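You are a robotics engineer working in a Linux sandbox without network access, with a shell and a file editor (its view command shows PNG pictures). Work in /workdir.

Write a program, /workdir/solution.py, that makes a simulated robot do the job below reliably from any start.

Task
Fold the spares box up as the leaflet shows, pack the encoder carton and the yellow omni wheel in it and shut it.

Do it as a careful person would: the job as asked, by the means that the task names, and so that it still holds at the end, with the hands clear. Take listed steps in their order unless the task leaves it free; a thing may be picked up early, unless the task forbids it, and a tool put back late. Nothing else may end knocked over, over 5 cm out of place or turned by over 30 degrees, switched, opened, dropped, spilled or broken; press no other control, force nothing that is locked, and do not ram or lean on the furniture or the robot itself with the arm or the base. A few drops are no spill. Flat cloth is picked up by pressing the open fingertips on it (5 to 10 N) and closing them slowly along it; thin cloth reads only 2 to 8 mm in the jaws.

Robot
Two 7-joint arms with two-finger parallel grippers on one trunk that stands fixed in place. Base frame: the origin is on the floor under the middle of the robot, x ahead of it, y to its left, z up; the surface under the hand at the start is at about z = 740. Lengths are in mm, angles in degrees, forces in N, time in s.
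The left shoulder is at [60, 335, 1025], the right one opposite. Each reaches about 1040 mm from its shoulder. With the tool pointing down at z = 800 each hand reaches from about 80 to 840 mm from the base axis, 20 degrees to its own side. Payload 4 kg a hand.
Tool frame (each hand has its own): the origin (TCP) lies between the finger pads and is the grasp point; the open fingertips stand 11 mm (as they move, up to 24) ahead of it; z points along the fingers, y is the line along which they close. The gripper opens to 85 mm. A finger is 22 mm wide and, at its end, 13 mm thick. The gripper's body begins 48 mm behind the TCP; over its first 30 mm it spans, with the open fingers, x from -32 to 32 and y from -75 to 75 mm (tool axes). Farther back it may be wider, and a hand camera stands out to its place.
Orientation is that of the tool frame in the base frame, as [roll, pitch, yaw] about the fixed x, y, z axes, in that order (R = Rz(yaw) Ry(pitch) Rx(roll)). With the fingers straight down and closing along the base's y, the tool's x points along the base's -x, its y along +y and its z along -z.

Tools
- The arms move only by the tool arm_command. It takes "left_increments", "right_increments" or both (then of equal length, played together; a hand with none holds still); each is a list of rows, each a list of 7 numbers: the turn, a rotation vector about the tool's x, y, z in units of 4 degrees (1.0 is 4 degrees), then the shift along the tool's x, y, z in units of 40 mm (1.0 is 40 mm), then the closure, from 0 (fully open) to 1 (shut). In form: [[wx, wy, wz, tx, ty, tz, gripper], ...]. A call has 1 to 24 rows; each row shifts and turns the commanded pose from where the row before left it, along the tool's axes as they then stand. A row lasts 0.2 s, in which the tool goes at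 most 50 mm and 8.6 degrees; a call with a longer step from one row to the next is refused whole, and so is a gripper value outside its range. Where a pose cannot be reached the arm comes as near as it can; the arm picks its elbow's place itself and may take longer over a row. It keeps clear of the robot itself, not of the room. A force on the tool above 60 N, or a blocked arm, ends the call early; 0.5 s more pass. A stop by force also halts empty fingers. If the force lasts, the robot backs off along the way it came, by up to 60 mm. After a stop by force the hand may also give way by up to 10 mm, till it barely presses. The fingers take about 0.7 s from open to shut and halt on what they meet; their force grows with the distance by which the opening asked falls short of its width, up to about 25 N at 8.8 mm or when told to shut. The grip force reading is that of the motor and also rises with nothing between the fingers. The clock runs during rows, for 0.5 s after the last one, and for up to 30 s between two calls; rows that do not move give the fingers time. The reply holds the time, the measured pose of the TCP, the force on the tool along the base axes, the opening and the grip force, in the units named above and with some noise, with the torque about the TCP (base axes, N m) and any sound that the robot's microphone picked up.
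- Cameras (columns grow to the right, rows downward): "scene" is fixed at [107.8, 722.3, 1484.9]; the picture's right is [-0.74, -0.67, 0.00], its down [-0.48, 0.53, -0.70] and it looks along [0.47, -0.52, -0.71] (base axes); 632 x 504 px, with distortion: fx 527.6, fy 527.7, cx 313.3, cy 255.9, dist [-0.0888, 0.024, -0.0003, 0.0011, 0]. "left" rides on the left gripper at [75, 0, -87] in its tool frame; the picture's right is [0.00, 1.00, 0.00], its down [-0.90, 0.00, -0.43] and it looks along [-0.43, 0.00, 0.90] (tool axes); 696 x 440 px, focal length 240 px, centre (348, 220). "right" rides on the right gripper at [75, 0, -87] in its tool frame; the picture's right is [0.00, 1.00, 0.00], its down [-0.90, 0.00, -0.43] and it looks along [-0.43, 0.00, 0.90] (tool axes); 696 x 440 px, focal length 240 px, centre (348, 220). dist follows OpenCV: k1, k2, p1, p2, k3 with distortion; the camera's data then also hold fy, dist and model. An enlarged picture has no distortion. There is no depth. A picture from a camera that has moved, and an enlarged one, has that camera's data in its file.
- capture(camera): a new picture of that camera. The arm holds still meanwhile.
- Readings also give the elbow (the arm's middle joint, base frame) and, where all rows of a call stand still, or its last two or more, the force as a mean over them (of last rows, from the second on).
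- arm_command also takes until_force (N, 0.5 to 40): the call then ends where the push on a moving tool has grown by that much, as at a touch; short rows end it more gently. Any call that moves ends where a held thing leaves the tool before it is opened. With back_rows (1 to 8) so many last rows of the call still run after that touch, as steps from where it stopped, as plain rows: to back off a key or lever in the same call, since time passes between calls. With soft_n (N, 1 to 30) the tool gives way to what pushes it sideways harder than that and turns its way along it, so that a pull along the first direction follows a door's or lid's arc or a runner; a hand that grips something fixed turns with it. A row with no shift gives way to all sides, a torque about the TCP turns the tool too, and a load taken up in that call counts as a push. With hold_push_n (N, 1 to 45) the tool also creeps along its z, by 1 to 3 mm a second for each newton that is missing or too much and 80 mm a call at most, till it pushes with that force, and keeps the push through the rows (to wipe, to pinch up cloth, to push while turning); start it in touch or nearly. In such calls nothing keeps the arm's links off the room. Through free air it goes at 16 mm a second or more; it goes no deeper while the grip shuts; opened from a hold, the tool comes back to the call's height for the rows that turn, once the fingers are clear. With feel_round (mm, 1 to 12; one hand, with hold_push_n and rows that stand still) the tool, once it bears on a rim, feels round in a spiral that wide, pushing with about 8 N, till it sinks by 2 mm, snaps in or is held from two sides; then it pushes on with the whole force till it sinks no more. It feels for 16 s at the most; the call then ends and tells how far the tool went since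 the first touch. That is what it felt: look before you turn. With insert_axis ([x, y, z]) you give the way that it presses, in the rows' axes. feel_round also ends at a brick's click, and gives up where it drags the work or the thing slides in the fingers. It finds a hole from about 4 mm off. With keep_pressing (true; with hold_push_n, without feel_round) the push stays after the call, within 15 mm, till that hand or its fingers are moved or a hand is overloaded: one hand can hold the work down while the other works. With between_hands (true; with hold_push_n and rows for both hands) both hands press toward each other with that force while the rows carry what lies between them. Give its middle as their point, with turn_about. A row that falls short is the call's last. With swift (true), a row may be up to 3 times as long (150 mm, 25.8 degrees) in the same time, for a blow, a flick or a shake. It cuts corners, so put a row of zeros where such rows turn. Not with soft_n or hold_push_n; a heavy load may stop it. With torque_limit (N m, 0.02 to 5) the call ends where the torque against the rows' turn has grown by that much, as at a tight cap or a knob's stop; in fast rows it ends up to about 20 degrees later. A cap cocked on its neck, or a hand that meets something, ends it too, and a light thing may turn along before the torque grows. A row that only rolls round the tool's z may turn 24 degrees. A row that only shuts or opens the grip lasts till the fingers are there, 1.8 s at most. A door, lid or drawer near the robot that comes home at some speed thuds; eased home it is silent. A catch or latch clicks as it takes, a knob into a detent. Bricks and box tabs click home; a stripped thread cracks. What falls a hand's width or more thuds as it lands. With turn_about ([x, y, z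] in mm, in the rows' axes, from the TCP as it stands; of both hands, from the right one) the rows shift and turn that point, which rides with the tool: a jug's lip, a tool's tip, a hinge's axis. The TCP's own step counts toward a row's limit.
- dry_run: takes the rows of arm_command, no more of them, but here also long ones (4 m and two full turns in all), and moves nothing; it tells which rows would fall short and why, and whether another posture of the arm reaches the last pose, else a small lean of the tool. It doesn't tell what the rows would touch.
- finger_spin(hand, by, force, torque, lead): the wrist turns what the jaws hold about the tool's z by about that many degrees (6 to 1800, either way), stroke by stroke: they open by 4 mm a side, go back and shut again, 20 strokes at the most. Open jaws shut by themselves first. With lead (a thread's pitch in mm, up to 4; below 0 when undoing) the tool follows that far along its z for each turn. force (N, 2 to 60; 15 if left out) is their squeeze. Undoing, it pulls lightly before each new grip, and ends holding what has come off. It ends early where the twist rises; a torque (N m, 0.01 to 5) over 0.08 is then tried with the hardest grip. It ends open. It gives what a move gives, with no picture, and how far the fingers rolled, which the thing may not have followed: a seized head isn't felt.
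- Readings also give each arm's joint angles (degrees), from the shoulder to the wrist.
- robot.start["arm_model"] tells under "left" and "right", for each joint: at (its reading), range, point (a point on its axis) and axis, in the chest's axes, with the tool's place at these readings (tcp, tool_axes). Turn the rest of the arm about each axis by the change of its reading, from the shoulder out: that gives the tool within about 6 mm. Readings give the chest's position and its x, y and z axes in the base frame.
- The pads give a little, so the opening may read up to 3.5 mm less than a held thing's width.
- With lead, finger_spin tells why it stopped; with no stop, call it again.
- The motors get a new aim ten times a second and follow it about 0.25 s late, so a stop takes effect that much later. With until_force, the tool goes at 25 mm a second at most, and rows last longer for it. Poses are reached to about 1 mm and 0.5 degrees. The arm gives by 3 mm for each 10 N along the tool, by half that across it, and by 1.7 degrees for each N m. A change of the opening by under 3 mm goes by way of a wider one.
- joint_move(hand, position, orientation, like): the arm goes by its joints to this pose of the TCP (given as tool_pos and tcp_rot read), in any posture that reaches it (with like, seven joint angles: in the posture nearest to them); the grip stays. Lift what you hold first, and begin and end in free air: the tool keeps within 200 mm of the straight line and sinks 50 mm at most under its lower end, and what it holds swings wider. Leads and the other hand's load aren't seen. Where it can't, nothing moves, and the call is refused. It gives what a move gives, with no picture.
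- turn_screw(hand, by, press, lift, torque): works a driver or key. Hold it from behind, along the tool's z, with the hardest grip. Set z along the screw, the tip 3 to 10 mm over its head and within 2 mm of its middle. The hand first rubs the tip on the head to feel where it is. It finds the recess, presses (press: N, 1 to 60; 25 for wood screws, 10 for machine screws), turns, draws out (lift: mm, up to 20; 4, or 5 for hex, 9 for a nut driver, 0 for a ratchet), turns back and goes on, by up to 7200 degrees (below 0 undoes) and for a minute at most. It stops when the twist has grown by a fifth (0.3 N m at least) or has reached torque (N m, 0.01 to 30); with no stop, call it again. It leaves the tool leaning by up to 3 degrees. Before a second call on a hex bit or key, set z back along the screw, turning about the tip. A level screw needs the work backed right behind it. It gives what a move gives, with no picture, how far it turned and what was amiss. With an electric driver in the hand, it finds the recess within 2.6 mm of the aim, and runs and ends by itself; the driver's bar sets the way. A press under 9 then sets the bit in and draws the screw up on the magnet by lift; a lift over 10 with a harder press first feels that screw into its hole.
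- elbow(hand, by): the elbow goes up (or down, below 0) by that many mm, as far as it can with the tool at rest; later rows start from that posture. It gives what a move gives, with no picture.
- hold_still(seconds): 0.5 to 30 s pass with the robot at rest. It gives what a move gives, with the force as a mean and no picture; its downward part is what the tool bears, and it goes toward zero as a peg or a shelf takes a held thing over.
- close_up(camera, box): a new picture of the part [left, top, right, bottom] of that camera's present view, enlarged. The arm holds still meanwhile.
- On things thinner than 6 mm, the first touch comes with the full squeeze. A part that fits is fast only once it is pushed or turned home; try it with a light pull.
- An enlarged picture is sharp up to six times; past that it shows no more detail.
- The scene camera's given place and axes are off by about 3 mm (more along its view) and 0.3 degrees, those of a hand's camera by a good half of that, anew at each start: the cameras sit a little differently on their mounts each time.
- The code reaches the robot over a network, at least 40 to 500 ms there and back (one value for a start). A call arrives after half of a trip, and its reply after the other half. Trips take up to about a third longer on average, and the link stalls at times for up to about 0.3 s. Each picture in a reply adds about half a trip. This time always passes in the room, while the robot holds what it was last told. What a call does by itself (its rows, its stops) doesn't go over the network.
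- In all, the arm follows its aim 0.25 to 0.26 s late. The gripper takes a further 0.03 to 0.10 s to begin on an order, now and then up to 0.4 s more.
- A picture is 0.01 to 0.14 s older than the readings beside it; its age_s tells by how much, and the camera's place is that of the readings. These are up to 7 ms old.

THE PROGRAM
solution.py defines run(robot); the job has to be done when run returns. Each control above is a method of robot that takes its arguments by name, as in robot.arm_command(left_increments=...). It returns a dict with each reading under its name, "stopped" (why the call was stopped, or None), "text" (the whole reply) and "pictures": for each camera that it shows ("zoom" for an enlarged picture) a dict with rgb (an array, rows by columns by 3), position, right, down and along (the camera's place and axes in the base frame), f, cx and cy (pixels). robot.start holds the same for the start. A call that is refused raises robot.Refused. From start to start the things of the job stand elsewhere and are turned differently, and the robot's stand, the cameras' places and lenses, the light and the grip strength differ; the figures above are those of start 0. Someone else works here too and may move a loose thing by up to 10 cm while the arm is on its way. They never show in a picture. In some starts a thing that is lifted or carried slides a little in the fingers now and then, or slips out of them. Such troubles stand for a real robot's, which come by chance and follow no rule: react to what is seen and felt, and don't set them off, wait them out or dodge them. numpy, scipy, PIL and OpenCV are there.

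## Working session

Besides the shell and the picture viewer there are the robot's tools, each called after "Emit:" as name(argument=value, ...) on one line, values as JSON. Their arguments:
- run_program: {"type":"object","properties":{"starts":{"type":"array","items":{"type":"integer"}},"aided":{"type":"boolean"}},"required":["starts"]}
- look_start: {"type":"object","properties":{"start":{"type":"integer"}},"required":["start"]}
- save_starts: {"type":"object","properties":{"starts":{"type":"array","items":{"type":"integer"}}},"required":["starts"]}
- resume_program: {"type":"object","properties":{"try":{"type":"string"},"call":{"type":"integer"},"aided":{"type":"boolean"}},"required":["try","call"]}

Start 0 reads:
time: 0.0
left_tool_pos: [528.4, 526.4, 1004.4]
left_tcp_rot: [180.0, 0.0, -180.0]
left_wrist_force: [0.3, 0.2, 0.2]
left_wrist_torque: [0.0, -0.01, 0.0]
left_width: 85.2
left_grasp_force: 0.0
left_joint angles: [2.3, 32.9, 44.0, 76.8, -22.6, 79.1, -138.8]
left_elbow: [291.7, 326.0, 1373.5]
right_tool_pos: [376.2, 10.3, 1015.8]
right_tcp_rot: [180.0, 0.0, 180.0]
right_wrist_force: [0.3, 0.7, -0.8]
right_wrist_torque: [-0.03, 0.04, -0.01]
right_width: 85.2
right_grasp_force: 0.1
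right_joint angles: [46.6, 22.7, -0.5, 83.5, 0.2, 73.8, 132.9]
right_elbow: [175.1, -216.5, 1414.2]
chest position: [0.0, 0.2, 1024.9]
chest axes: [[1.0, 0.0004, 0.0], [-0.0004, 1.0, 0.0], [0.0, 0.0, 1.0]]
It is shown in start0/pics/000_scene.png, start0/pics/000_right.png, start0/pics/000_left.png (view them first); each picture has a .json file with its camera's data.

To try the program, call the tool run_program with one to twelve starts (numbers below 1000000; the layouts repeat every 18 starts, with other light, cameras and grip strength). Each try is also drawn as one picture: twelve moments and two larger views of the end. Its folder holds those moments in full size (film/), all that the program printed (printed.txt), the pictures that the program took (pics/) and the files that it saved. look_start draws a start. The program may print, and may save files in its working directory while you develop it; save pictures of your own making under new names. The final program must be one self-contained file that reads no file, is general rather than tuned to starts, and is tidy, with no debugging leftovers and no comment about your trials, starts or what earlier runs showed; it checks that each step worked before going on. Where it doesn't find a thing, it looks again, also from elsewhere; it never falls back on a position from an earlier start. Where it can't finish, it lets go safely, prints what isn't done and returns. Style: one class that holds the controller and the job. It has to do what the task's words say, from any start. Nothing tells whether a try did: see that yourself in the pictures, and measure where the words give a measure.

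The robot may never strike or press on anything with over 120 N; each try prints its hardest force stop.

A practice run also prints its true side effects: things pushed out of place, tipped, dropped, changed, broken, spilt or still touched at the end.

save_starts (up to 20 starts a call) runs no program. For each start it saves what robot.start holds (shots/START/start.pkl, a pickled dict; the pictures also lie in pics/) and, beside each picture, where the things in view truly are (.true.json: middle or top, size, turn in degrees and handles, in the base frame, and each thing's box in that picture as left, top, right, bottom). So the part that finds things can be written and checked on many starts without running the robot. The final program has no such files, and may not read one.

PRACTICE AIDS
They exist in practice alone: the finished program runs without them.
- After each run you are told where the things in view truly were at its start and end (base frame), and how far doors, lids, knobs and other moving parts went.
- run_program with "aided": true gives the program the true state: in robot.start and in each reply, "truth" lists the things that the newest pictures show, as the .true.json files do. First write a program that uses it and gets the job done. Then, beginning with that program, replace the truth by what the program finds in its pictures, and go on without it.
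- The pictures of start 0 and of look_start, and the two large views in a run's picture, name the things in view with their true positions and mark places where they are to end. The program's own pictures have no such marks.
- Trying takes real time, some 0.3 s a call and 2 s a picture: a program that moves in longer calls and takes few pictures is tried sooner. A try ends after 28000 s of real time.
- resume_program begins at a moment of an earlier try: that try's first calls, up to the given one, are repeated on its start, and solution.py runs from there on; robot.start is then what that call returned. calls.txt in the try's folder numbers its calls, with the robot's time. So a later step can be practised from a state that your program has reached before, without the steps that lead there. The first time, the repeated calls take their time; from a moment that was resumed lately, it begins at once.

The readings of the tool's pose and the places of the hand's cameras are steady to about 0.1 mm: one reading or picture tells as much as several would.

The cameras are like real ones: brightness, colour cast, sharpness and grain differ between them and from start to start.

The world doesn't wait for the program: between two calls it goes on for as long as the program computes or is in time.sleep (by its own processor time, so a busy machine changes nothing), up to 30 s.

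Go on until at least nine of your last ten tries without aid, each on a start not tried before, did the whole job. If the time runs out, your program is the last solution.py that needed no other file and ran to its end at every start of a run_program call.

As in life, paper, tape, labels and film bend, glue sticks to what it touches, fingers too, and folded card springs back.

```bash
cd /workdir; ls -laR . | head -50; cat start0/pics/*.json; nproc; free -g; python3 -c "import numpy, scipy, cv2, PIL; print(numpy.__version__, scipy.__version__, cv2.__version__, PIL.__version__)"; python3 --version
```

```text
.:
total 16
drwxr-xr-x  4 agent agent 4096 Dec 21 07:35 .
drwxr-xr-x 22 root  root  4096 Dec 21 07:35 ..
drwxr-xr-x  2 agent agent 4096 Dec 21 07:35 pics
drwxr-xr-x  3 agent agent 4096 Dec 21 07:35 start0

./pics:
total 8
drwxr-xr-x 2 agent agent 4096 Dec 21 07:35 .
drwxr-xr-x 4 agent agent 4096 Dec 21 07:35 ..

./start0:
total 12
drwxr-xr-x 3 agent agent 4096 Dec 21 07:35 .
drwxr-xr-x 4 agent agent 4096 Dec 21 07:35 ..
drwxr-xr-x 2 agent agent 4096 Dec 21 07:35 pics

./start0/pics:
total 1188
drwxr-xr-x 2 agent agent   4096 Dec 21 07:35 .
drwxr-xr-x 3 agent agent   4096 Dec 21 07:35 ..
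-rw-r--r-- 1 agent agent    194 Jan  1  1970 000_left.json
-rw-r--r-- 1 agent agent 385323 Jan  1  1970 000_left.png
-rw-r--r-- 1 agent agent    187 Jan  1  1970 000_right.json
-rw-r--r-- 1 agent agent 373080 Jan  1  1970 000_right.png
-rw-r--r-- 1 agent agent    273 Jan  1  1970 000_scene.json
-rw-r--r-- 1 agent agent 427467 Jan  1  1970 000_scene.png
{"position": [453.2, 525.8, 1092.5], "right": [-0.0005, 1.0, -0.0002], "down": [0.9025, 0.0005, 0.4307], "along": [0.4307, 0.0001, -0.9025], "f": 239.9, "cx": 348.0, "cy": 220.0, "age_s": 0.047}{"position": [300.6, 9.4, 1103.0], "right": [-0.0003, 1.0, -0.0], "down": [0.9024, 0.0003, 0.431], "along": [0.431, 0.0002, -0.9024], "f": 239.9, "cx": 348.0, "cy": 220.0, "age_s": 0.018}{"position": [107.8, 722.3, 1484.9], "right": [-0.7422, -0.6702, 0.0], "down": [-0.4777, 0.5291, -0.7013], "along": [0.47, -0.5205, -0.7128], "f": 527.6, "cx": 313.3, "cy": 255.9, "fy": 527.7, "dist": [-0.0888, 0.024, -0.0003, 0.0011, 0], "model": "radial", "age_s": 0.049}2
               total        used        free      shared  buff/cache   available
Mem:               3           0           3           0           0           3
Swap:              0           0           0
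2.3.5 1.16.1 4.12.0 12.3.0
Python 3.13.15
```

View /workdir/start0/pics/000_scene.png

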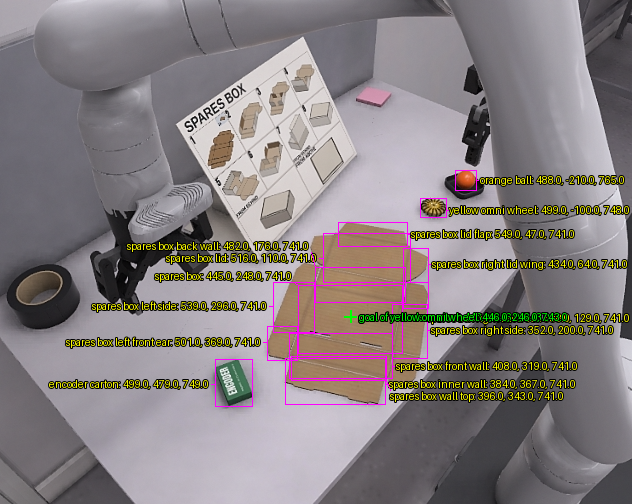

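View /workdir/start0/pics/000_right.png

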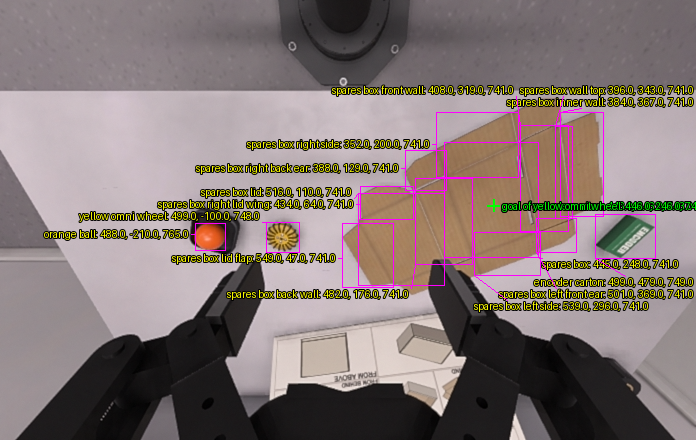

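View /workdir/start0/pics/000_left.png

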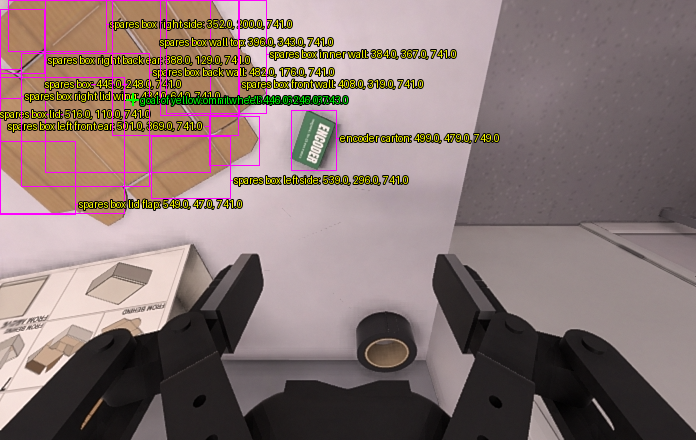

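Emit:
save_starts(starts=[0,1,2,3,4,5,6,7,8,9,10,11,12,13,14,15,16,17])

```text
shots/0: start.pkl, pics/000_scene.true.json, pics/000_right.true.json, pics/000_left.true.json
shots/1: start.pkl, pics/000_scene.true.json, pics/000_right.true.json, pics/000_left.true.json
shots/2: start.pkl, pics/000_scene.true.json, pics/000_right.true.json, pics/000_left.true.json
shots/3: start.pkl, pics/000_scene.true.json, pics/000_right.true.json, pics/000_left.true.json
shots/4: start.pkl, pics/000_scene.true.json, pics/000_right.true.json, pics/000_left.true.json
shots/5: start.pkl, pics/000_scene.true.json, pics/000_right.true.json, pics/000_left.true.json
shots/6: start.pkl, pics/000_scene.true.json, pics/000_right.true.json, pics/000_left.true.json
shots/7: start.pkl, pics/000_scene.true.json, pics/000_right.true.json, pics/000_left.true.json
shots/8: start.pkl, pics/000_scene.true.json, pics/000_right.true.json, pics/000_left.true.json
shots/9: start.pkl, pics/000_scene.true.json, pics/000_right.true.json, pics/000_left.true.json
shots/10: start.pkl, pics/000_scene.true.json, pics/000_right.true.json, pics/000_left.true.json
shots/11: start.pkl, pics/000_scene.true.json, pics/000_right.true.json, pics/000_left.true.json
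shots/12: start.pkl, pics/000_scene.true.json, pics/000_right.true.json, pics/000_left.true.json
shots/13: start.pkl, pics/000_scene.true.json, pics/000_right.true.json, pics/000_left.true.json
shots/14: start.pkl, pics/000_scene.true.json, pics/000_right.true.json, pics/000_left.true.json
shots/15: start.pkl, pics/000_scene.true.json, pics/000_right.true.json, pics/000_left.true.json
shots/16: start.pkl, pics/000_scene.true.json, pics/000_right.true.json, pics/000_left.true.json
shots/17: start.pkl, pics/000_scene.true.json, pics/000_right.true.json, pics/000_left.true.json
```

```bash
cd /workdir; ls -R shots/0; cat shots/0/pics/000_scene.true.json; echo; python3 -c "
import pickle
s=pickle.load(open('shots/0/start.pkl','rb'))
for k,v in s.items():
    if k=='pictures':
        for c,p in v.items(): print(c,{a:(b if a!='rgb' else b.shape) for a,b in p.items()})
    else: print(k,repr(v))
"
```

```text
shots/0:
pics
start.pkl

shots/0/pics:
000_left.json
000_left.png
000_left.true.json
000_right.json
000_right.png
000_right.true.json
000_scene.json
000_scene.png
000_scene.true.json
{"time_s": 0.0, "things": [{"name": "spares box", "centre": [445.0, 248.0, 741.0], "size": [163.0, 113.0, 3.0], "yaw": -153.0, "tilt": 0, "foot_top_z": [740.0, 743.0], "box": [298, 285, 402, 353]}, {"name": "encoder carton", "centre": [499.0, 479.0, 749.0], "size": [66.0, 40.0, 18.0], "yaw": -24.0, "tilt": 0, "foot_top_z": [740.0, 758.0], "box": [215, 359, 252, 406]}, {"name": "spares box inside", "top": [446.0, 246.0, 743.0], "size": [136.0, 76.0], "yaw": -153.0}, {"name": "yellow omni wheel", "centre": [499.0, -100.0, 748.0], "size": [56.0, 56.0, 16.0], "yaw": -42.0, "tilt": 0, "foot_top_z": [740.0, 756.0], "box": [420, 198, 446, 217]}, {"name": "spares box right lid wing", "centre": [434.0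, 64.0, 741.0], "handles": [[427.0, 48.0, 741.0]], "moves": "turns", "axis": [-0.46, 0.89, 0.0], "pivot": [448.0, 74.0, 741.0], "now": 0.0, "shut_open": [90.0, 0.0], "box": [403, 248, 428, 282]}, {"name": "spares box right back ear", "centre": [388.0, 129.0, 741.0], "handles": [[401.0, 113.0, 741.0]], "moves": "turns", "axis": [-0.89, -0.46, 0.0], "pivot": [375.0, 152.0, 741.0], "now": 0.0, "shut_open": [90.0, 0.0], "box": [403, 282, 428, 308]}, {"name": "spares box left front ear", "centre": [501.0, 369.0, 741.0], "handles": [[482.0, 385.0, 741.0]], "moves": "turns", "axis": [0.89, 0.46, 0.0], "pivot": [515.0, 344.0, 741.0], "now": -0.0, "shut_open": [90.0, 0.0], "box": [267, 326, 297, 360]}, {"name": "spares box lid", "centre": [516.0, 110.0, 741.0], "moves": "turns", "axis": [-0.89, -0.46, 0.0], "pivot": [493.0, 156.0, 741.0], "now": -0.0, "shut_open": [90.0, 0.0], "box": [323, 233, 410, 282]}, {"name": "spares box lid flap", "centre": [549.0, 47.0, 741.0], "handles": [[554.0, 37.0, 741.0]], "moves": "turns", "axis": [-0.89, -0.46, 0.0], "pivot": [540.0, 64.0, 741.0], "now": 0.0, "shut_open": [90.0, 0.0], "box": [338, 222, 407, 246]}, {"name": "spares box right side", "centre": [352.0, 200.0, 741.0], "moves": "turns", "axis": [-0.46, 0.89, 0.0], "pivot": [373.0, 210.0, 741.0], "now": -0.0, "shut_open": [90.0, 0.0], "box": [392, 304, 427, 358]}, {"name": "spares box back wall", "centre": [482.0, 176.0, 741.0], "moves": "turns", "axis": [-0.89, -0.46, 0.0], "pivot": [471.0, 197.0, 741.0], "now": -0.0, "shut_open": [90.0, 0.0], "box": [315, 267, 405, 302]}, {"name": "spares box inner wall", "centre": [384.0, 367.0, 741.0], "handles": [[377.0, 380.0, 741.0]], "moves": "turns", "axis": [0.89, 0.46, 0.0], "pivot": [394.0, 346.0, 741.0], "now": 0.0, "shut_open": [90.0, 0.0],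 "box": [285, 358, 385, 404]}, {"name": "spares box wall top", "centre": [396.0, 343.0, 741.0], "moves": "turns", "axis": [0.89, 0.46, 0.0], "pivot": [398.0, 340.0, 741.0], "now": -0.0, "shut_open": [90.0, 0.0], "box": [291, 356, 386, 380]}, {"name": "spares box left side", "centre": [539.0, 296.0, 741.0], "moves": "turns", "axis": [0.46, -0.89, 0.0], "pivot": [517.0, 285.0, 741.0], "now": -0.0, "shut_open": [90.0, 0.0], "box": [273, 282, 314, 332]}, {"name": "orange ball", "centre": [488.0, -210.0, 765.0], "size": [43.0, 43.0, 43.0], "yaw": 71.0, "tilt": 0, "foot_top_z": [744.0, 787.0], "box": [455, 170, 476, 190]}, {"name": "spares box front wall", "centre": [408.0, 319.0, 741.0], "moves": "turns", "axis": [0.89, 0.46, 0.0], "pivot": [419.0, 298.0, 741.0], "now": -0.0, "shut_open": [90.0, 0.0], "box": [289, 333, 392, 378]}]}
stopped None
text 'time: 0.0\nleft_tool_pos: [528.4, 526.4, 1004.4]\nleft_tcp_rot: [180.0, 0.0, -180.0]\nleft_wrist_force: [0.3, 0.2, 0.2]\nleft_wrist_torque: [0.0, -0.01, 0.0]\nleft_width: 85.2\nleft_grasp_force: 0.0\nleft_joint angles: [2.3, 32.9, 44.0, 76.8, -22.6, 79.1, -138.8]\nleft_elbow: [291.7, 326.0, 1373.5]\nright_tool_pos: [376.2, 10.3, 1015.8]\nright_tcp_rot: [180.0, 0.0, 180.0]\nright_wrist_force: [0.3, 0.7, -0.8]\nright_wrist_torque: [-0.03, 0.04, -0.01]\nright_width: 85.2\nright_grasp_force: 0.1\nright_joint angles: [46.6, 22.7, -0.5, 83.5, 0.2, 73.8, 132.9]\nright_elbow: [175.1, -216.5, 1414.2]\nchest position: [0.0, 0.2, 1024.9]\nchest axes: [[1.0, 0.0004, 0.0], [-0.0004, 1.0, 0.0], [0.0, 0.0, 1.0]]'
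time 0.0
left_tool_pos [528.4, 526.4, 1004.4]
left_tcp_rot [180.0, 0.0, -180.0]
left_wrist_force [0.3, 0.2, 0.2]
left_wrist_torque [0.0, -0.01, 0.0]
left_width 85.2
left_grasp_force 0.0
left_joint angles [2.3, 32.9, 44.0, 76.8, -22.6, 79.1, -138.8]
left_elbow [291.7, 326.0, 1373.5]
right_tool_pos [376.2, 10.3, 1015.8]
right_tcp_rot [180.0, 0.0, 180.0]
right_wrist_force [0.3, 0.7, -0.8]
right_wrist_torque [-0.03, 0.04, -0.01]
right_width 85.2
right_grasp_force 0.1
right_joint angles [46.6, 22.7, -0.5, 83.5, 0.2, 73.8, 132.9]
right_elbow [175.1, -216.5, 1414.2]
chest position [0.0, 0.2, 1024.9]
chest axes [[1.0, 0.0004, 0.0], [-0.0004, 1.0, 0.0], [0.0, 0.0, 1.0]]
scene {'position': array([ 107.8,  722.3, 1484.9]), 'right': array([-0.7422, -0.6702,  0.    ]), 'down': array([-0.4777,  0.5291, -0.7013]), 'along': array([ 0.47  , -0.5205, -0.7128]), 'f': 527.6, 'cx': 313.3, 'cy': 255.9, 'fy': 527.7, 'dist': array([-0.0888,  0.024 , -0.0003,  0.0011,  0.    ]), 'model': 'radial', 'age_s': 0.049, 'rgb': (504, 632, 3)}
right {'position': array([ 300.6,    9.4, 1103. ]), 'right': array([-3.e-04,  1.e+00, -0.e+00]), 'down': array([9.024e-01, 3.000e-04, 4.310e-01]), 'along': array([ 4.310e-01,  2.000e-04, -9.024e-01]), 'f': 239.9, 'cx': 348.0, 'cy': 220.0, 'age_s': 0.018, 'rgb': (440, 696, 3)}
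left {'position': array([ 453.2,  525.8, 1092.5]), 'right': array([-5.e-04,  1.e+00, -2.e-04]), 'down': array([9.025e-01, 5.000e-04, 4.307e-01]), 'along': array([ 4.307e-01,  1.000e-04, -9.025e-01]), 'f': 239.9, 'cx': 348.0, 'cy': 220.0, 'age_s': 0.047, 'rgb': (440, 696, 3)}
arm_model {'left': {'at': [2.3, 32.88, 43.95, 76.82, -22.56, 79.09, -138.83], 'range': [[-175.0, 175.0], [-126.0, 126.0], [-175.0, 175.0], [2.0, 145.0], [-175.0, 175.0], [-117.0, 117.0], [-175.0, 175.0]], 'point': [[60.0, 330.0, -128.4], [60.2, 335.4, 0.0], [174.6, 337.2, 176.7], [292.2, 327.8, 351.0], [449.8, 457.9, 309.2], [528.2, 526.3, 289.2], [528.3, 526.2, 121.7]], 'axis': [[0.0, 0.0, -1.0], [0.0401, 0.9992, 0.0], [0.5424, -0.0218, 0.8398], [-0.5536, 0.7427, 0.3768], [0.739, 0.6467, -0.1889], [-0.6585, 0.7526, 0.0], [0.0002, 0.0002, -1.0]], 'slides': [False, False, False, False, False, False, False], 'tcp': [528.4, 526.2, -20.3], 'tool_axes': [[-1.0, -0.0003, -0.0002], [-0.0003, 1.0, 0.0002], [0.0002, 0.0002, -1.0]]}, 'right': {'at': [46.59, 22.71, -0.5, 83.5, 0.2, 73.77, 132.91], 'range': [[-175.0, 175.0], [-126.0, 126.0], [-175.0, 175.0], [2.0, 145.0], [-175.0, 175.0], [-117.0, 117.0], [-175.0, 175.0]], 'point': [[60.0, -330.0, -128.4], [63.9, -333.7, 0.0], [124.4, -279.1, 194.1], [175.5, -215.7, 388.2], [307.1, -64.8, 330.0], [376.2, 9.9, 300.4], [376.1, 10.0, 133.0]], 'axis': [[0.0, 0.0, 1.0], [-0.7264, 0.6873, 0.0], [-0.2653, -0.2804, -0.9225], [-0.7319, 0.6814, 0.0034], [-0.6536, -0.7035, 0.2792], [-0.7326, 0.6807, 0.0001], [-0.0002, -0.0003, 1.0]], 'slides': [False, False, False, False, False, False, False], 'tcp': [376.1, 10.1, -9.1], 'tool_axes': [[-1.0, -0.0003, -0.0002], [-0.0003, 1.0, 0.0003], [0.0002, 0.0003, -1.0]]}}
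```

```bash
cd /workdir; mkdir -p tmp; python3 -c "
import pickle,numpy as np,cv2
for cam in ['scene','right','left']:
  for part in range(2):
    ims=[]
    for i in range(part*9,part*9+9):
        s=pickle.load(open(f'shots/{i}/start.pkl','rb'))
        im=s['pictures'][cam]['rgb'][:,:,::-1].copy()
        cv2.putText(im,str(i),(10,30),0,1,(0,0,255),2)
        ims.append(im)
    g=np.vstack([np.hstack(ims[r*3:r*3+3]) for r in range(3)])
    cv2.imwrite(f'tmp/grid_{cam}{part}.png',g)
"
```

```text
(no output)
```

View /workdir/tmp/grid_scene0.png

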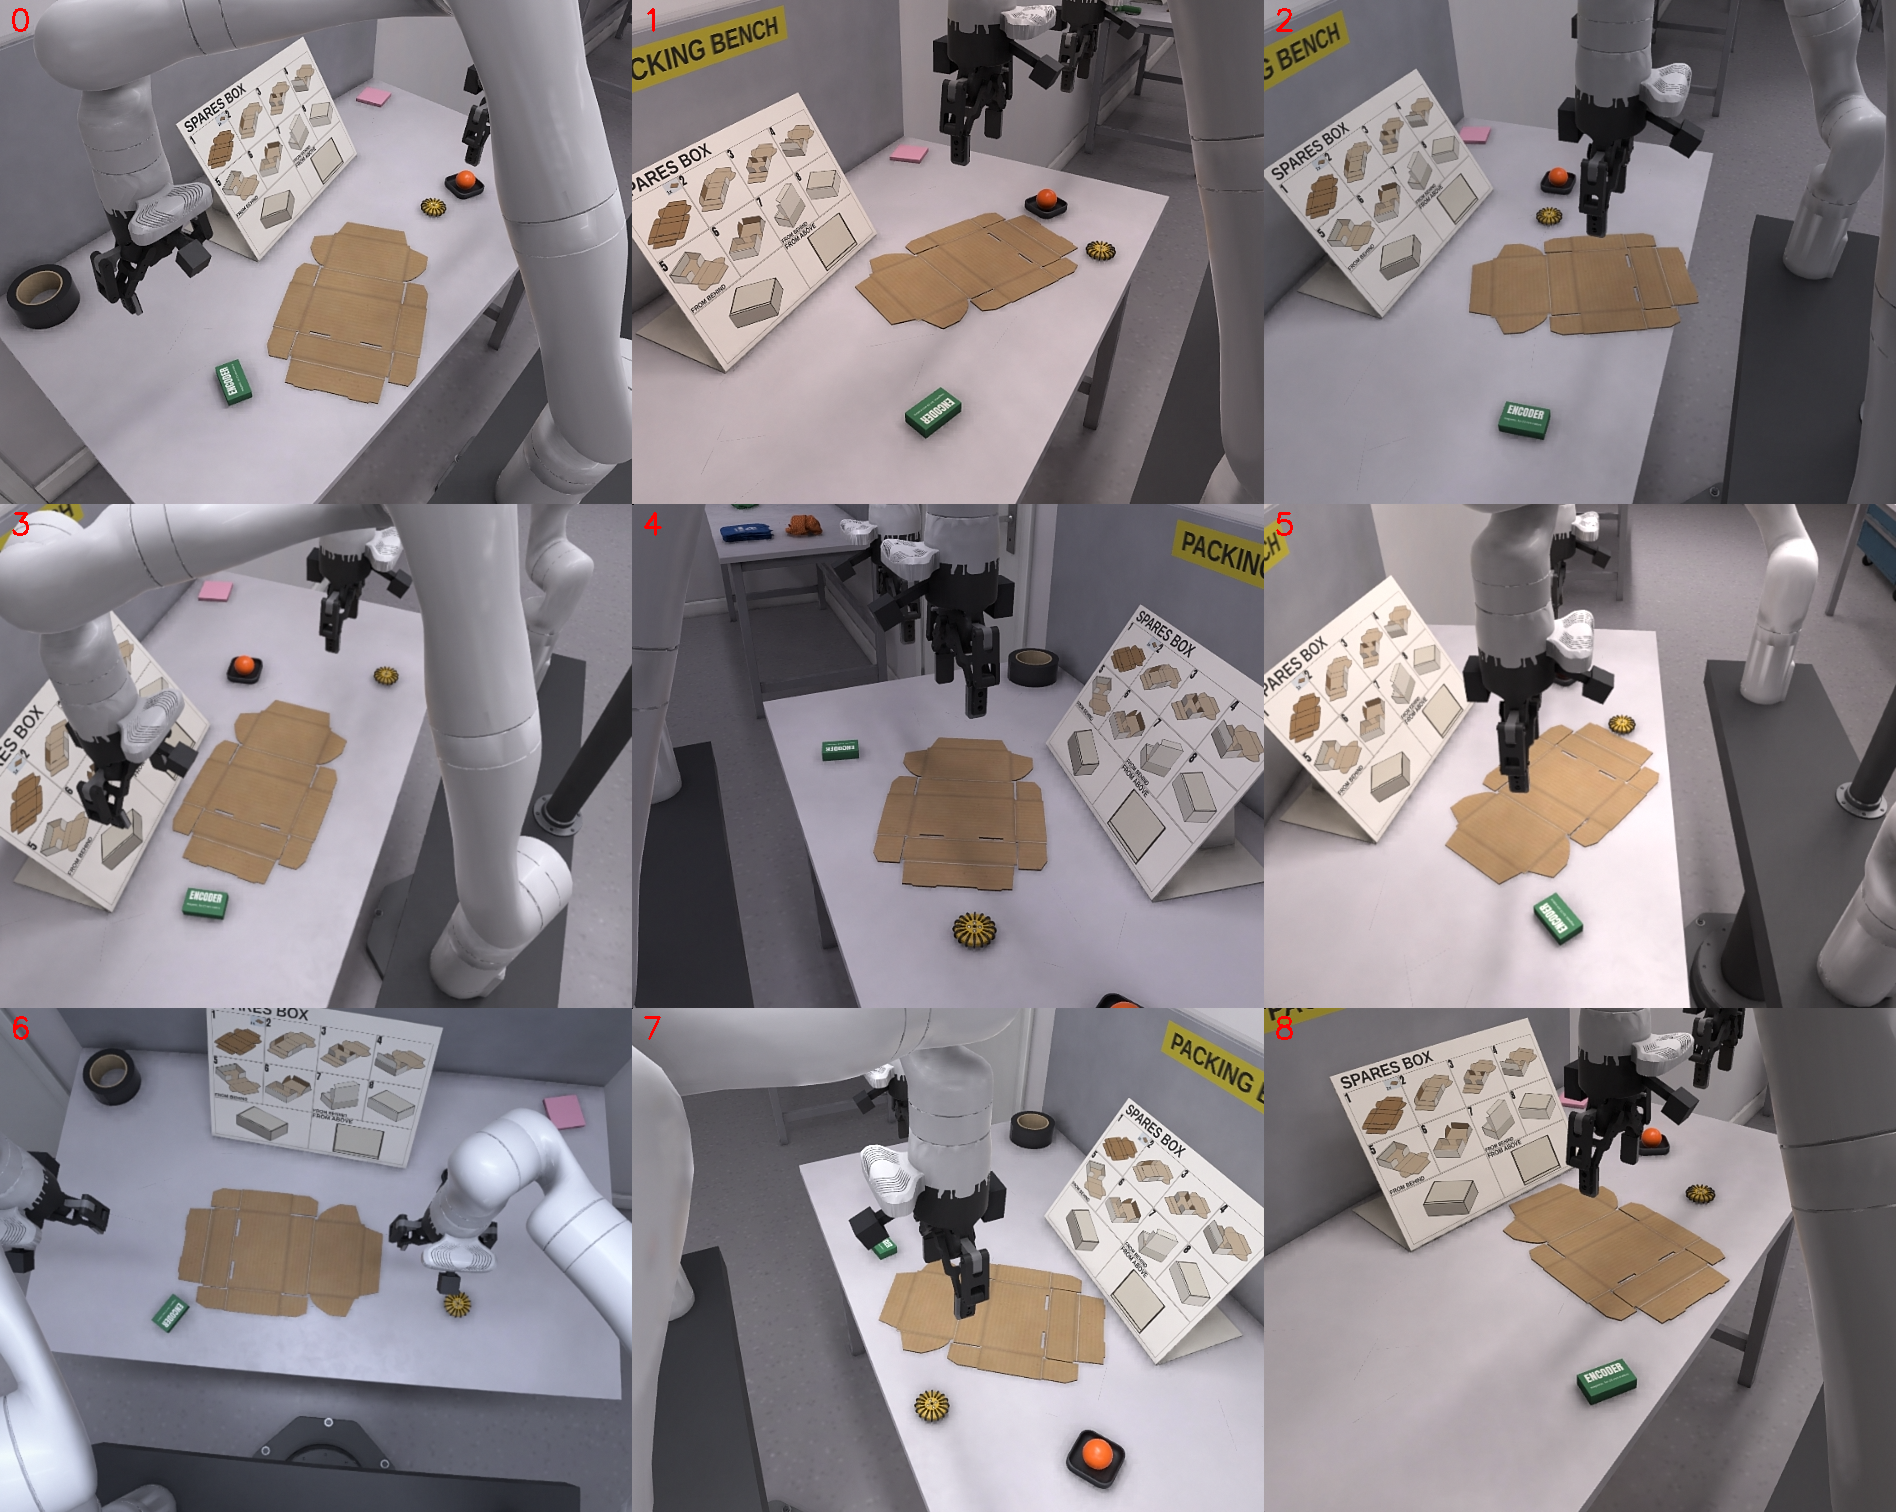

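View /workdir/tmp/grid_scene1.png

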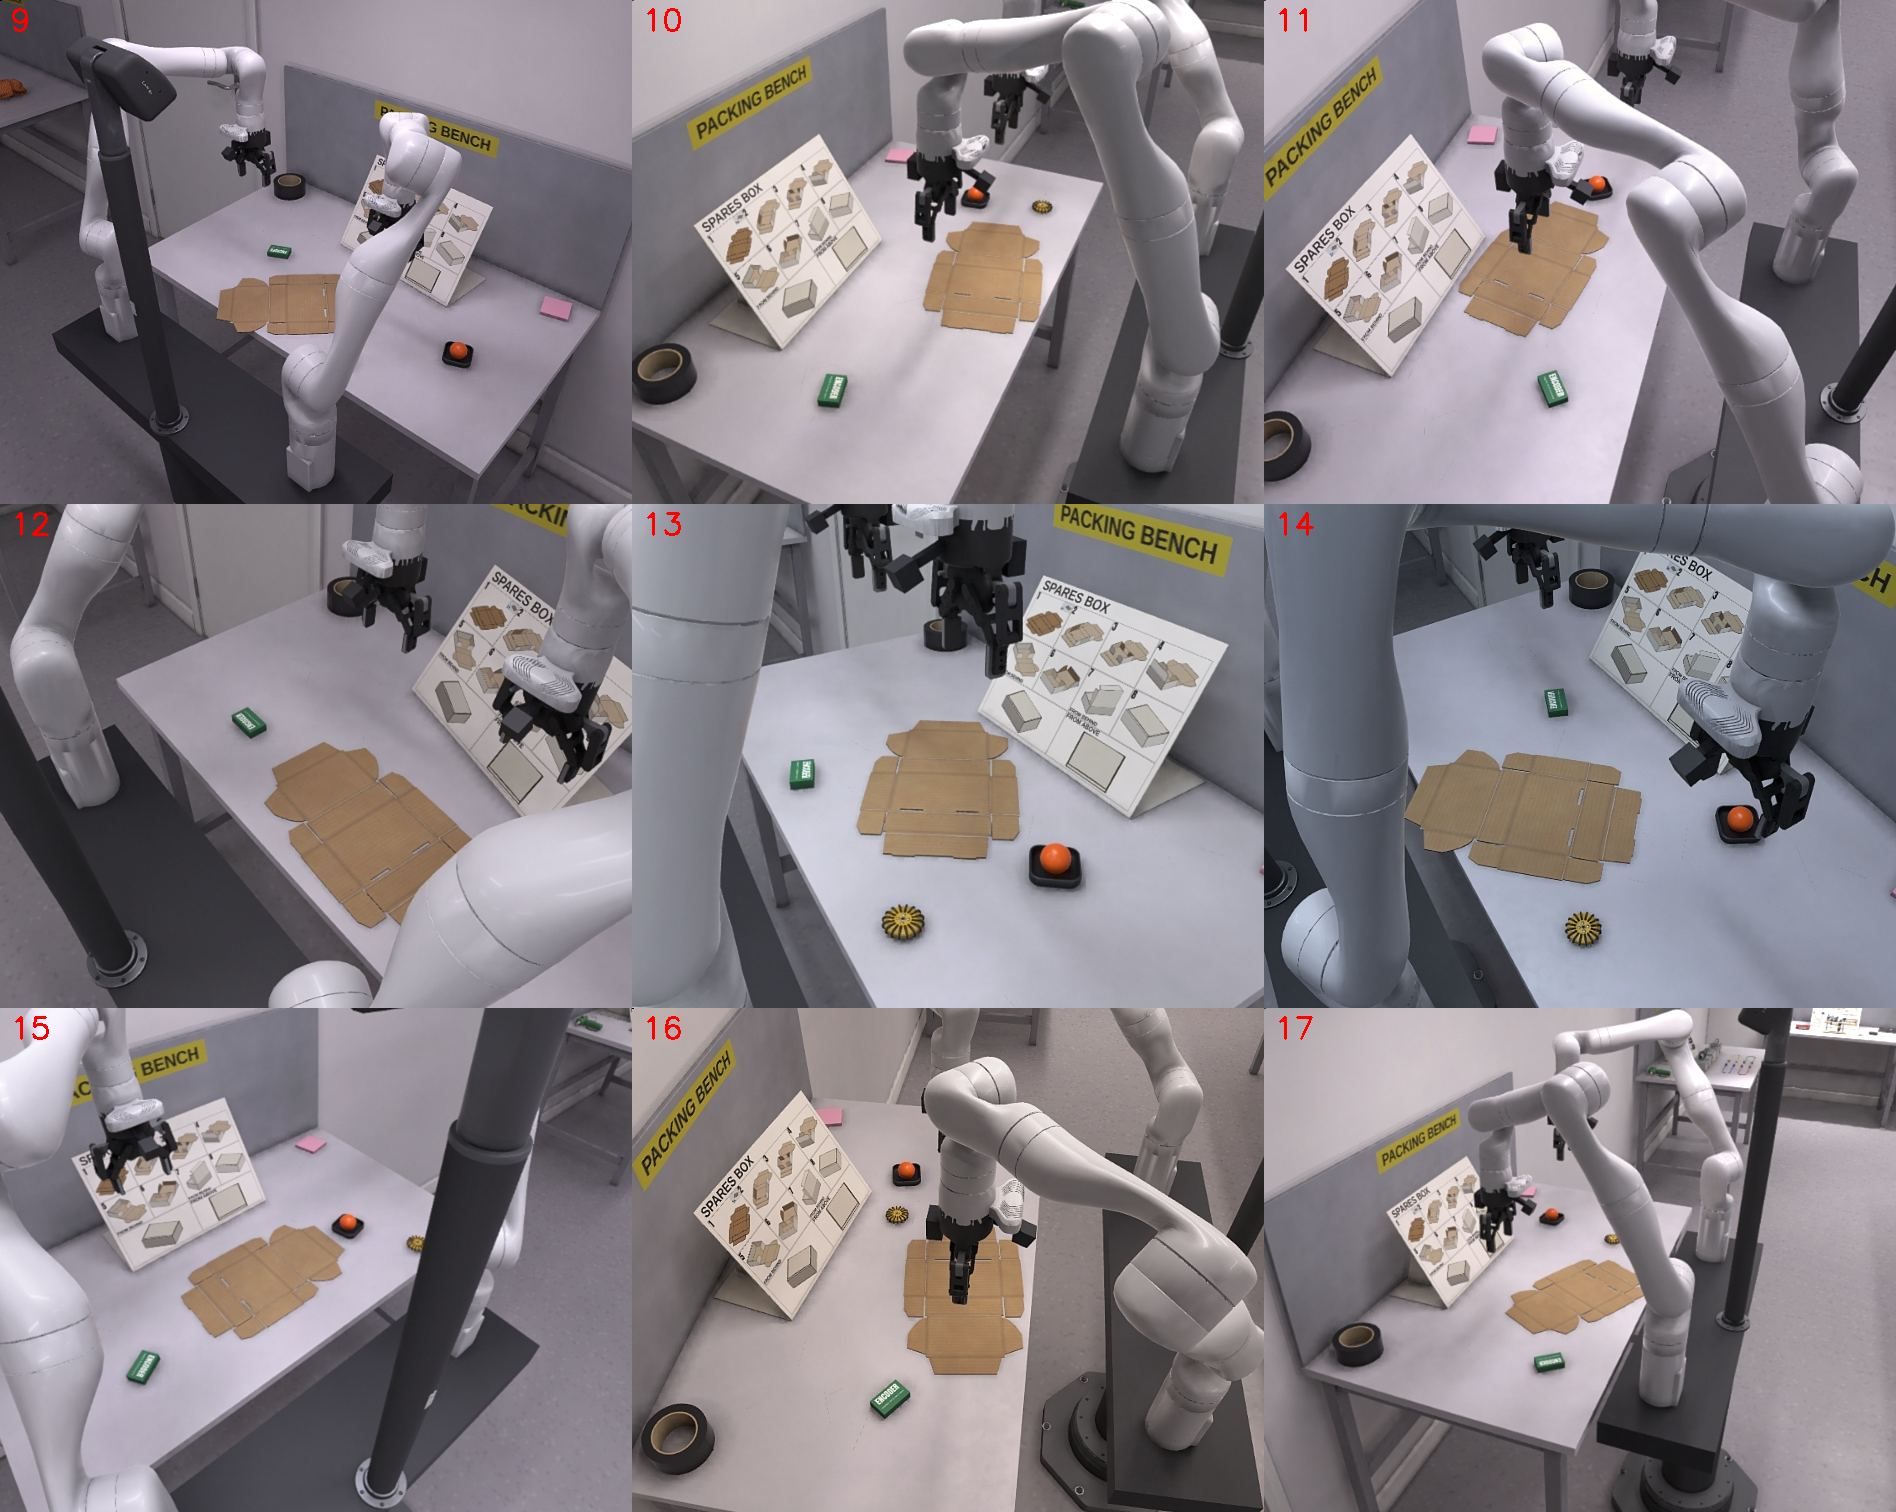

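```bash
cd /workdir; python3 -c "
import json,pickle
for i in range(18):
    T={}
    for c in ['scene','left','right']:
        for t in json.load(open(f'shots/{i}/pics/000_{c}.true.json'))['things']: T[t['name']]=t
    s=pickle.load(open(f'shots/{i}/start.pkl','rb'))
    print(i,'L',s['left_tool_pos'],'R',s['right_tool_pos'],'cam',s['pictures']['scene']['position'],s['chest position'])
    for n,t in T.items():
        if not n.startswith('spares box ') : print('    ',n,t.get('centre'),t.get('size'),t.get('yaw'))
"
```

```text
0 L [528.4, 526.4, 1004.4] R [376.2, 10.3, 1015.8] cam [ 107.8  722.3 1484.9] [0.0, 0.2, 1024.9]
     spares box [445.0, 248.0, 741.0] [163.0, 113.0, 3.0] -153.0
     encoder carton [499.0, 479.0, 749.0] [66.0, 40.0, 18.0] -24.0
     yellow omni wheel [499.0, -100.0, 748.0] [56.0, 56.0, 16.0] -42.0
     orange ball [488.0, -210.0, 765.0] [43.0, 43.0, 43.0] 71.0
1 L [453.4, 77.6, 1065.5] R [465.1, -349.4, 1026.4] cam [ 156.3  694.6 1358. ] [-0.1, 0.0, 1024.9]
     spares box [527.0, -140.0, 741.0] [163.0, 113.0, 3.0] -26.0
     encoder carton [428.0, 237.0, 749.0] [66.0, 40.0, 18.0] 74.0
     yellow omni wheel [349.0, -251.0, 748.0] [56.0, 56.0, 16.0] 79.0
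     orange ball [499.0, -358.0, 765.0] [43.0, 43.0, 43.0] 69.0
     ball dish [499.0, -358.0, 749.0] [72.0, 72.0, 18.0] -114.0
2 L [375.2, 28.3, 1055.1] R [509.3, -437.8, 1002.3] cam [ 257.7  530.2 1416.3] [0.0, 0.2, 1024.9]
     spares box [420.0, -173.0, 741.0] [163.0, 113.0, 3.0] -67.0
     encoder carton [452.0, 152.0, 749.0] [66.0, 40.0, 18.0] -175.0
     yellow omni wheel [580.0, -318.0, 748.0] [56.0, 56.0, 16.0] 140.0
     orange ball [602.0, -442.0, 765.0] [43.0, 43.0, 43.0] 96.0
     ball dish [602.0, -442.0, 749.0] [72.0, 72.0, 18.0] -87.0
3 L [517.0, 354.8, 1013.3] R [376.0, -15.7, 1031.3] cam [ 184.4  635.7 1560.2] [-0.0, -0.2, 1024.8]
     spares box [471.0, 153.0, 741.0] [163.0, 113.0, 3.0] -179.0
     encoder carton [464.0, 374.0, 749.0] [66.0, 40.0, 18.0] -167.0
     yellow omni wheel [336.0, -240.0, 748.0] [56.0, 56.0, 16.0] 156.0
     leaflet [714.0, 240.0, 873.0] [420.0, 193.0, 265.0] -85.0
4 L [483.6, 247.8, 998.7] R [454.4, -69.1, 1036.2] cam [ 208.5 -644.1 1334. ] [-0.1, -0.0, 1024.9]
     spares box [522.0, 66.0, 741.0] [163.0, 113.0, 3.0] -26.0
     encoder carton [387.0, 325.0, 749.0] [66.0, 40.0, 18.0] 167.0
     yellow omni wheel [442.0, -159.0, 748.0] [56.0, 56.0, 16.0] 131.0
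5 L [492.8, 229.2, 1013.5] R [500.8, -211.1, 979.0] cam [ 404.5  700.9 1426. ] [-0.1, 0.1, 1024.8]
     spares box [460.0, -23.0, 741.0] [163.0, 113.0, 3.0] -35.0
     encoder carton [457.0, 270.0, 749.0] [66.0, 40.0, 18.0] -50.0
     yellow omni wheel [368.0, -185.0, 748.0] [56.0, 56.0, 16.0] 44.0
     orange ball [498.0, -363.0, 765.0] [43.0, 43.0, 43.0] 57.0
     ball dish [498.0, -363.0, 749.0] [72.0, 72.0, 18.0] -126.0
6 L [498.4, 416.1, 1076.0] R [531.7, -112.8, 1002.0] cam [ 295.8   50.3 1779. ] [0.1, -0.1, 1024.9]
     spares box [569.0, 183.0, 741.0] [163.0, 113.0, 3.0] 179.0
     encoder carton [426.0, 342.0, 749.0] [66.0, 40.0, 18.0] 148.0
     yellow omni wheel [492.0, -217.0, 748.0] [56.0, 56.0, 16.0] -143.0
     orange ball [749.0, -220.0, 765.0] [43.0, 43.0, 43.0] 113.0
     ball dish [749.0, -220.0, 749.0] [72.0, 72.0, 18.0] -70.0
7 L [554.8, 325.1, 973.5] R [448.3, -102.4, 1072.1] cam [ 288.5 -483.5 1500. ] [-0.1, 0.1, 1024.8]
     spares box [655.0, 59.0, 741.0] [163.0, 113.0, 3.0] 56.0
     encoder carton [481.0, 332.0, 749.0] [66.0, 40.0, 18.0] -78.0
     yellow omni wheel [442.0, -59.0, 748.0] [56.0, 56.0, 16.0] -113.0
     orange ball [631.0, -234.0, 765.0] [43.0, 43.0, 43.0] 126.0
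8 L [457.8, 43.8, 990.2] R [467.7, -277.3, 1010.4] cam [ 133.7  599.6 1344.7] [0.1, 0.1, 1024.6]
     spares box [518.0, -120.0, 741.0] [163.0, 113.0, 3.0] -106.0
     encoder carton [397.0, 139.0, 749.0] [66.0, 40.0, 18.0] -121.0
     yellow omni wheel [491.0, -352.0, 748.0] [56.0, 56.0, 16.0] -141.0
9 L [481.5, 251.6, 1052.5] R [507.9, -193.6, 1004.3] cam [-528.1 -844.6 1846.8] [0.2, -0.0, 1024.8]
     spares box [458.0, 42.0, 741.0] [163.0, 113.0, 3.0] 43.0
     encoder carton [577.0, 261.0, 749.0] [66.0, 40.0, 18.0] 116.0
     yellow omni wheel [354.0, -183.0, 748.0] [56.0, 56.0, 16.0] 53.0
     orange ball [548.0, -386.0, 765.0] [43.0, 43.0, 43.0] 115.0
     ball dish [548.0, -386.0, 749.0] [72.0, 72.0, 18.0] -68.0
10 L [494.8, 225.0, 1028.5] R [512.7, -180.1, 1025.3] cam [ 111.1 1053.5 1632.2] [0.0, -0.0, 1024.8]
     spares box [478.0, 19.0, 741.0] [163.0, 113.0, 3.0] -165.0
     encoder carton [619.0, 439.0, 749.0] [66.0, 40.0, 18.0] 108.0
     yellow omni wheel [452.0, -339.0, 748.0] [56.0, 56.0, 16.0] -55.0
     orange ball [630.0, -300.0, 765.0] [43.0, 43.0, 43.0] 102.0
     ball dish [630.0, -300.0, 749.0] [72.0, 72.0, 18.0] -81.0
11 L [542.3, 36.7, 1078.9] R [479.0, -405.2, 1040.2] cam [ 270.5  707.1 1784. ] [-0.0, -0.1, 1025.1]
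     spares box [634.0, -141.0, 741.0] [163.0, 113.0, 3.0] 171.0
     encoder carton [490.0, 129.0, 749.0] [66.0, 40.0, 18.0] 128.0
     yellow omni wheel [428.0, -453.0, 748.0] [56.0, 56.0, 16.0] -144.0
     orange ball [565.0, -462.0, 765.0] [43.0, 43.0, 43.0] 126.0
     ball dish [565.0, -462.0, 749.0] [72.0, 72.0, 18.0] -57.0
12 L [536.6, 87.3, 1003.8] R [489.5, -236.3, 1013.4] cam [ -56.7 -454.9 1549.8] [-0.0, -0.2, 1024.9]
     spares box [390.0, -86.0, 741.0] [163.0, 113.0, 3.0] -3.0
     encoder carton [376.0, 287.0, 749.0] [66.0, 40.0, 18.0] 90.0
     yellow omni wheel [382.0, -317.0, 748.0] [56.0, 56.0, 16.0] 135.0
     orange ball [497.0, -328.0, 765.0] [43.0, 43.0, 43.0] 92.0
     ball dish [497.0, -328.0, 749.0] [72.0, 72.0, 18.0] -91.0
13 L [481.8, 251.5, 1048.3] R [431.5, -158.5, 1071.9] cam [ 100.1 -677.7 1329.8] [-0.2, -0.0, 1024.7]
     spares box [492.0, 23.0, 741.0] [163.0, 113.0, 3.0] -33.0
     encoder carton [304.0, 183.0, 749.0] [66.0, 40.0, 18.0] -110.0
     yellow omni wheel [310.0, -202.0, 748.0] [56.0, 56.0, 16.0] -61.0
     orange ball [539.0, -219.0, 765.0] [43.0, 43.0, 43.0] 56.0
     ball dish [539.0, -219.0, 749.0] [72.0, 72.0, 18.0] -127.0
14 L [522.5, 149.2, 1016.3] R [477.4, -406.3, 1070.3] cam [ 131.4 -655.1 1557.9] [0.1, 0.0, 1024.7]
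     spares box [403.0, -97.0, 741.0] [163.0, 113.0, 3.0] 48.0
     encoder carton [552.0, 135.0, 749.0] [66.0, 40.0, 18.0] 69.0
     yellow omni wheel [342.0, -320.0, 748.0] [56.0, 56.0, 16.0] -135.0
     leaflet [800.0, 31.0, 873.0] [420.0, 193.0, 265.0] -86.0
     orange ball [669.0, -292.0, 765.0] [43.0, 43.0, 43.0] 64.0
     ball dish [669.0, -292.0, 749.0] [72.0, 72.0, 18.0] -119.0
15 L [541.1, 50.9, 1077.0] R [307.9, -736.1, 1008.2] cam [-174.3  250.3 1550. ] [-0.1, 0.1, 1024.9]
     spares box [464.0, -99.0, 741.0] [163.0, 113.0, 3.0] 180.0
     encoder carton [416.0, 211.0, 749.0] [66.0, 40.0, 18.0] 123.0
     yellow omni wheel [292.0, -497.0, 748.0] [56.0, 56.0, 16.0] 161.0
     leaflet [787.0, -97.0, 873.0] [420.0, 193.0, 265.0] -88.0
     orange ball [456.0, -405.0, 765.0] [43.0, 43.0, 43.0] 106.0
16 L [452.6, 301.5, 1070.3] R [533.7, -101.4, 995.0] cam [ 389.   901.4 1776.3] [0.1, 0.1, 1024.9]
     spares box [482.0, 30.0, 741.0] [163.0, 113.0, 3.0] 9.0
     encoder carton [577.0, 352.0, 749.0] [66.0, 40.0, 18.0] -125.0
     yellow omni wheel [664.0, -135.0, 748.0] [56.0, 56.0, 16.0] -31.0
     orange ball [670.0, -280.0, 765.0] [43.0, 43.0, 43.0] 106.0
     ball dish [670.0, -280.0, 749.0] [72.0, 72.0, 18.0] -77.0
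17 L [504.7, 202.0, 980.6] R [522.9, -288.3, 1029.0] cam [-121.5 1367.  1698.7] [-0.0, 0.1, 1024.7]
     spares box [351.0, -15.0, 741.0] [163.0, 113.0, 3.0] -28.0
     encoder carton [327.0, 329.0, 749.0] [66.0, 40.0, 18.0] 38.0
     yellow omni wheel [371.0, -308.0, 748.0] [56.0, 56.0, 16.0] -48.0
     orange ball [609.0, -373.0, 765.0] [43.0, 43.0, 43.0] 87.0
     ball dish [609.0, -373.0, 749.0] [72.0, 72.0, 18.0] -96.0
     leaflet [767.0, 4.0, 873.0] [420.0, 193.0, 265.0] -90.0
```

```bash
cd /workdir; cat > solution.py <<'EOF'
import numpy as np, json
def run(robot):
    print(json.dumps(robot.start.get('truth'),indent=0)[:200])
    print([m for m in dir(robot) if not m.startswith('_')])
    for box in ([200,0,450,200],[205,10,325,100],[300,10,445,110],[205,55,325,130],[300,65,440,140],[205,95,420,165],[170,170,390,320]):
        r=robot.close_up(camera='scene',box=box)
        print(r['text'], {k:v for k,v in r['pictures']['zoom'].items() if k!='rgb'}, r['pictures']['zoom']['rgb'].shape)
    print(r.keys())
EOF
```

```text
(no output)
```

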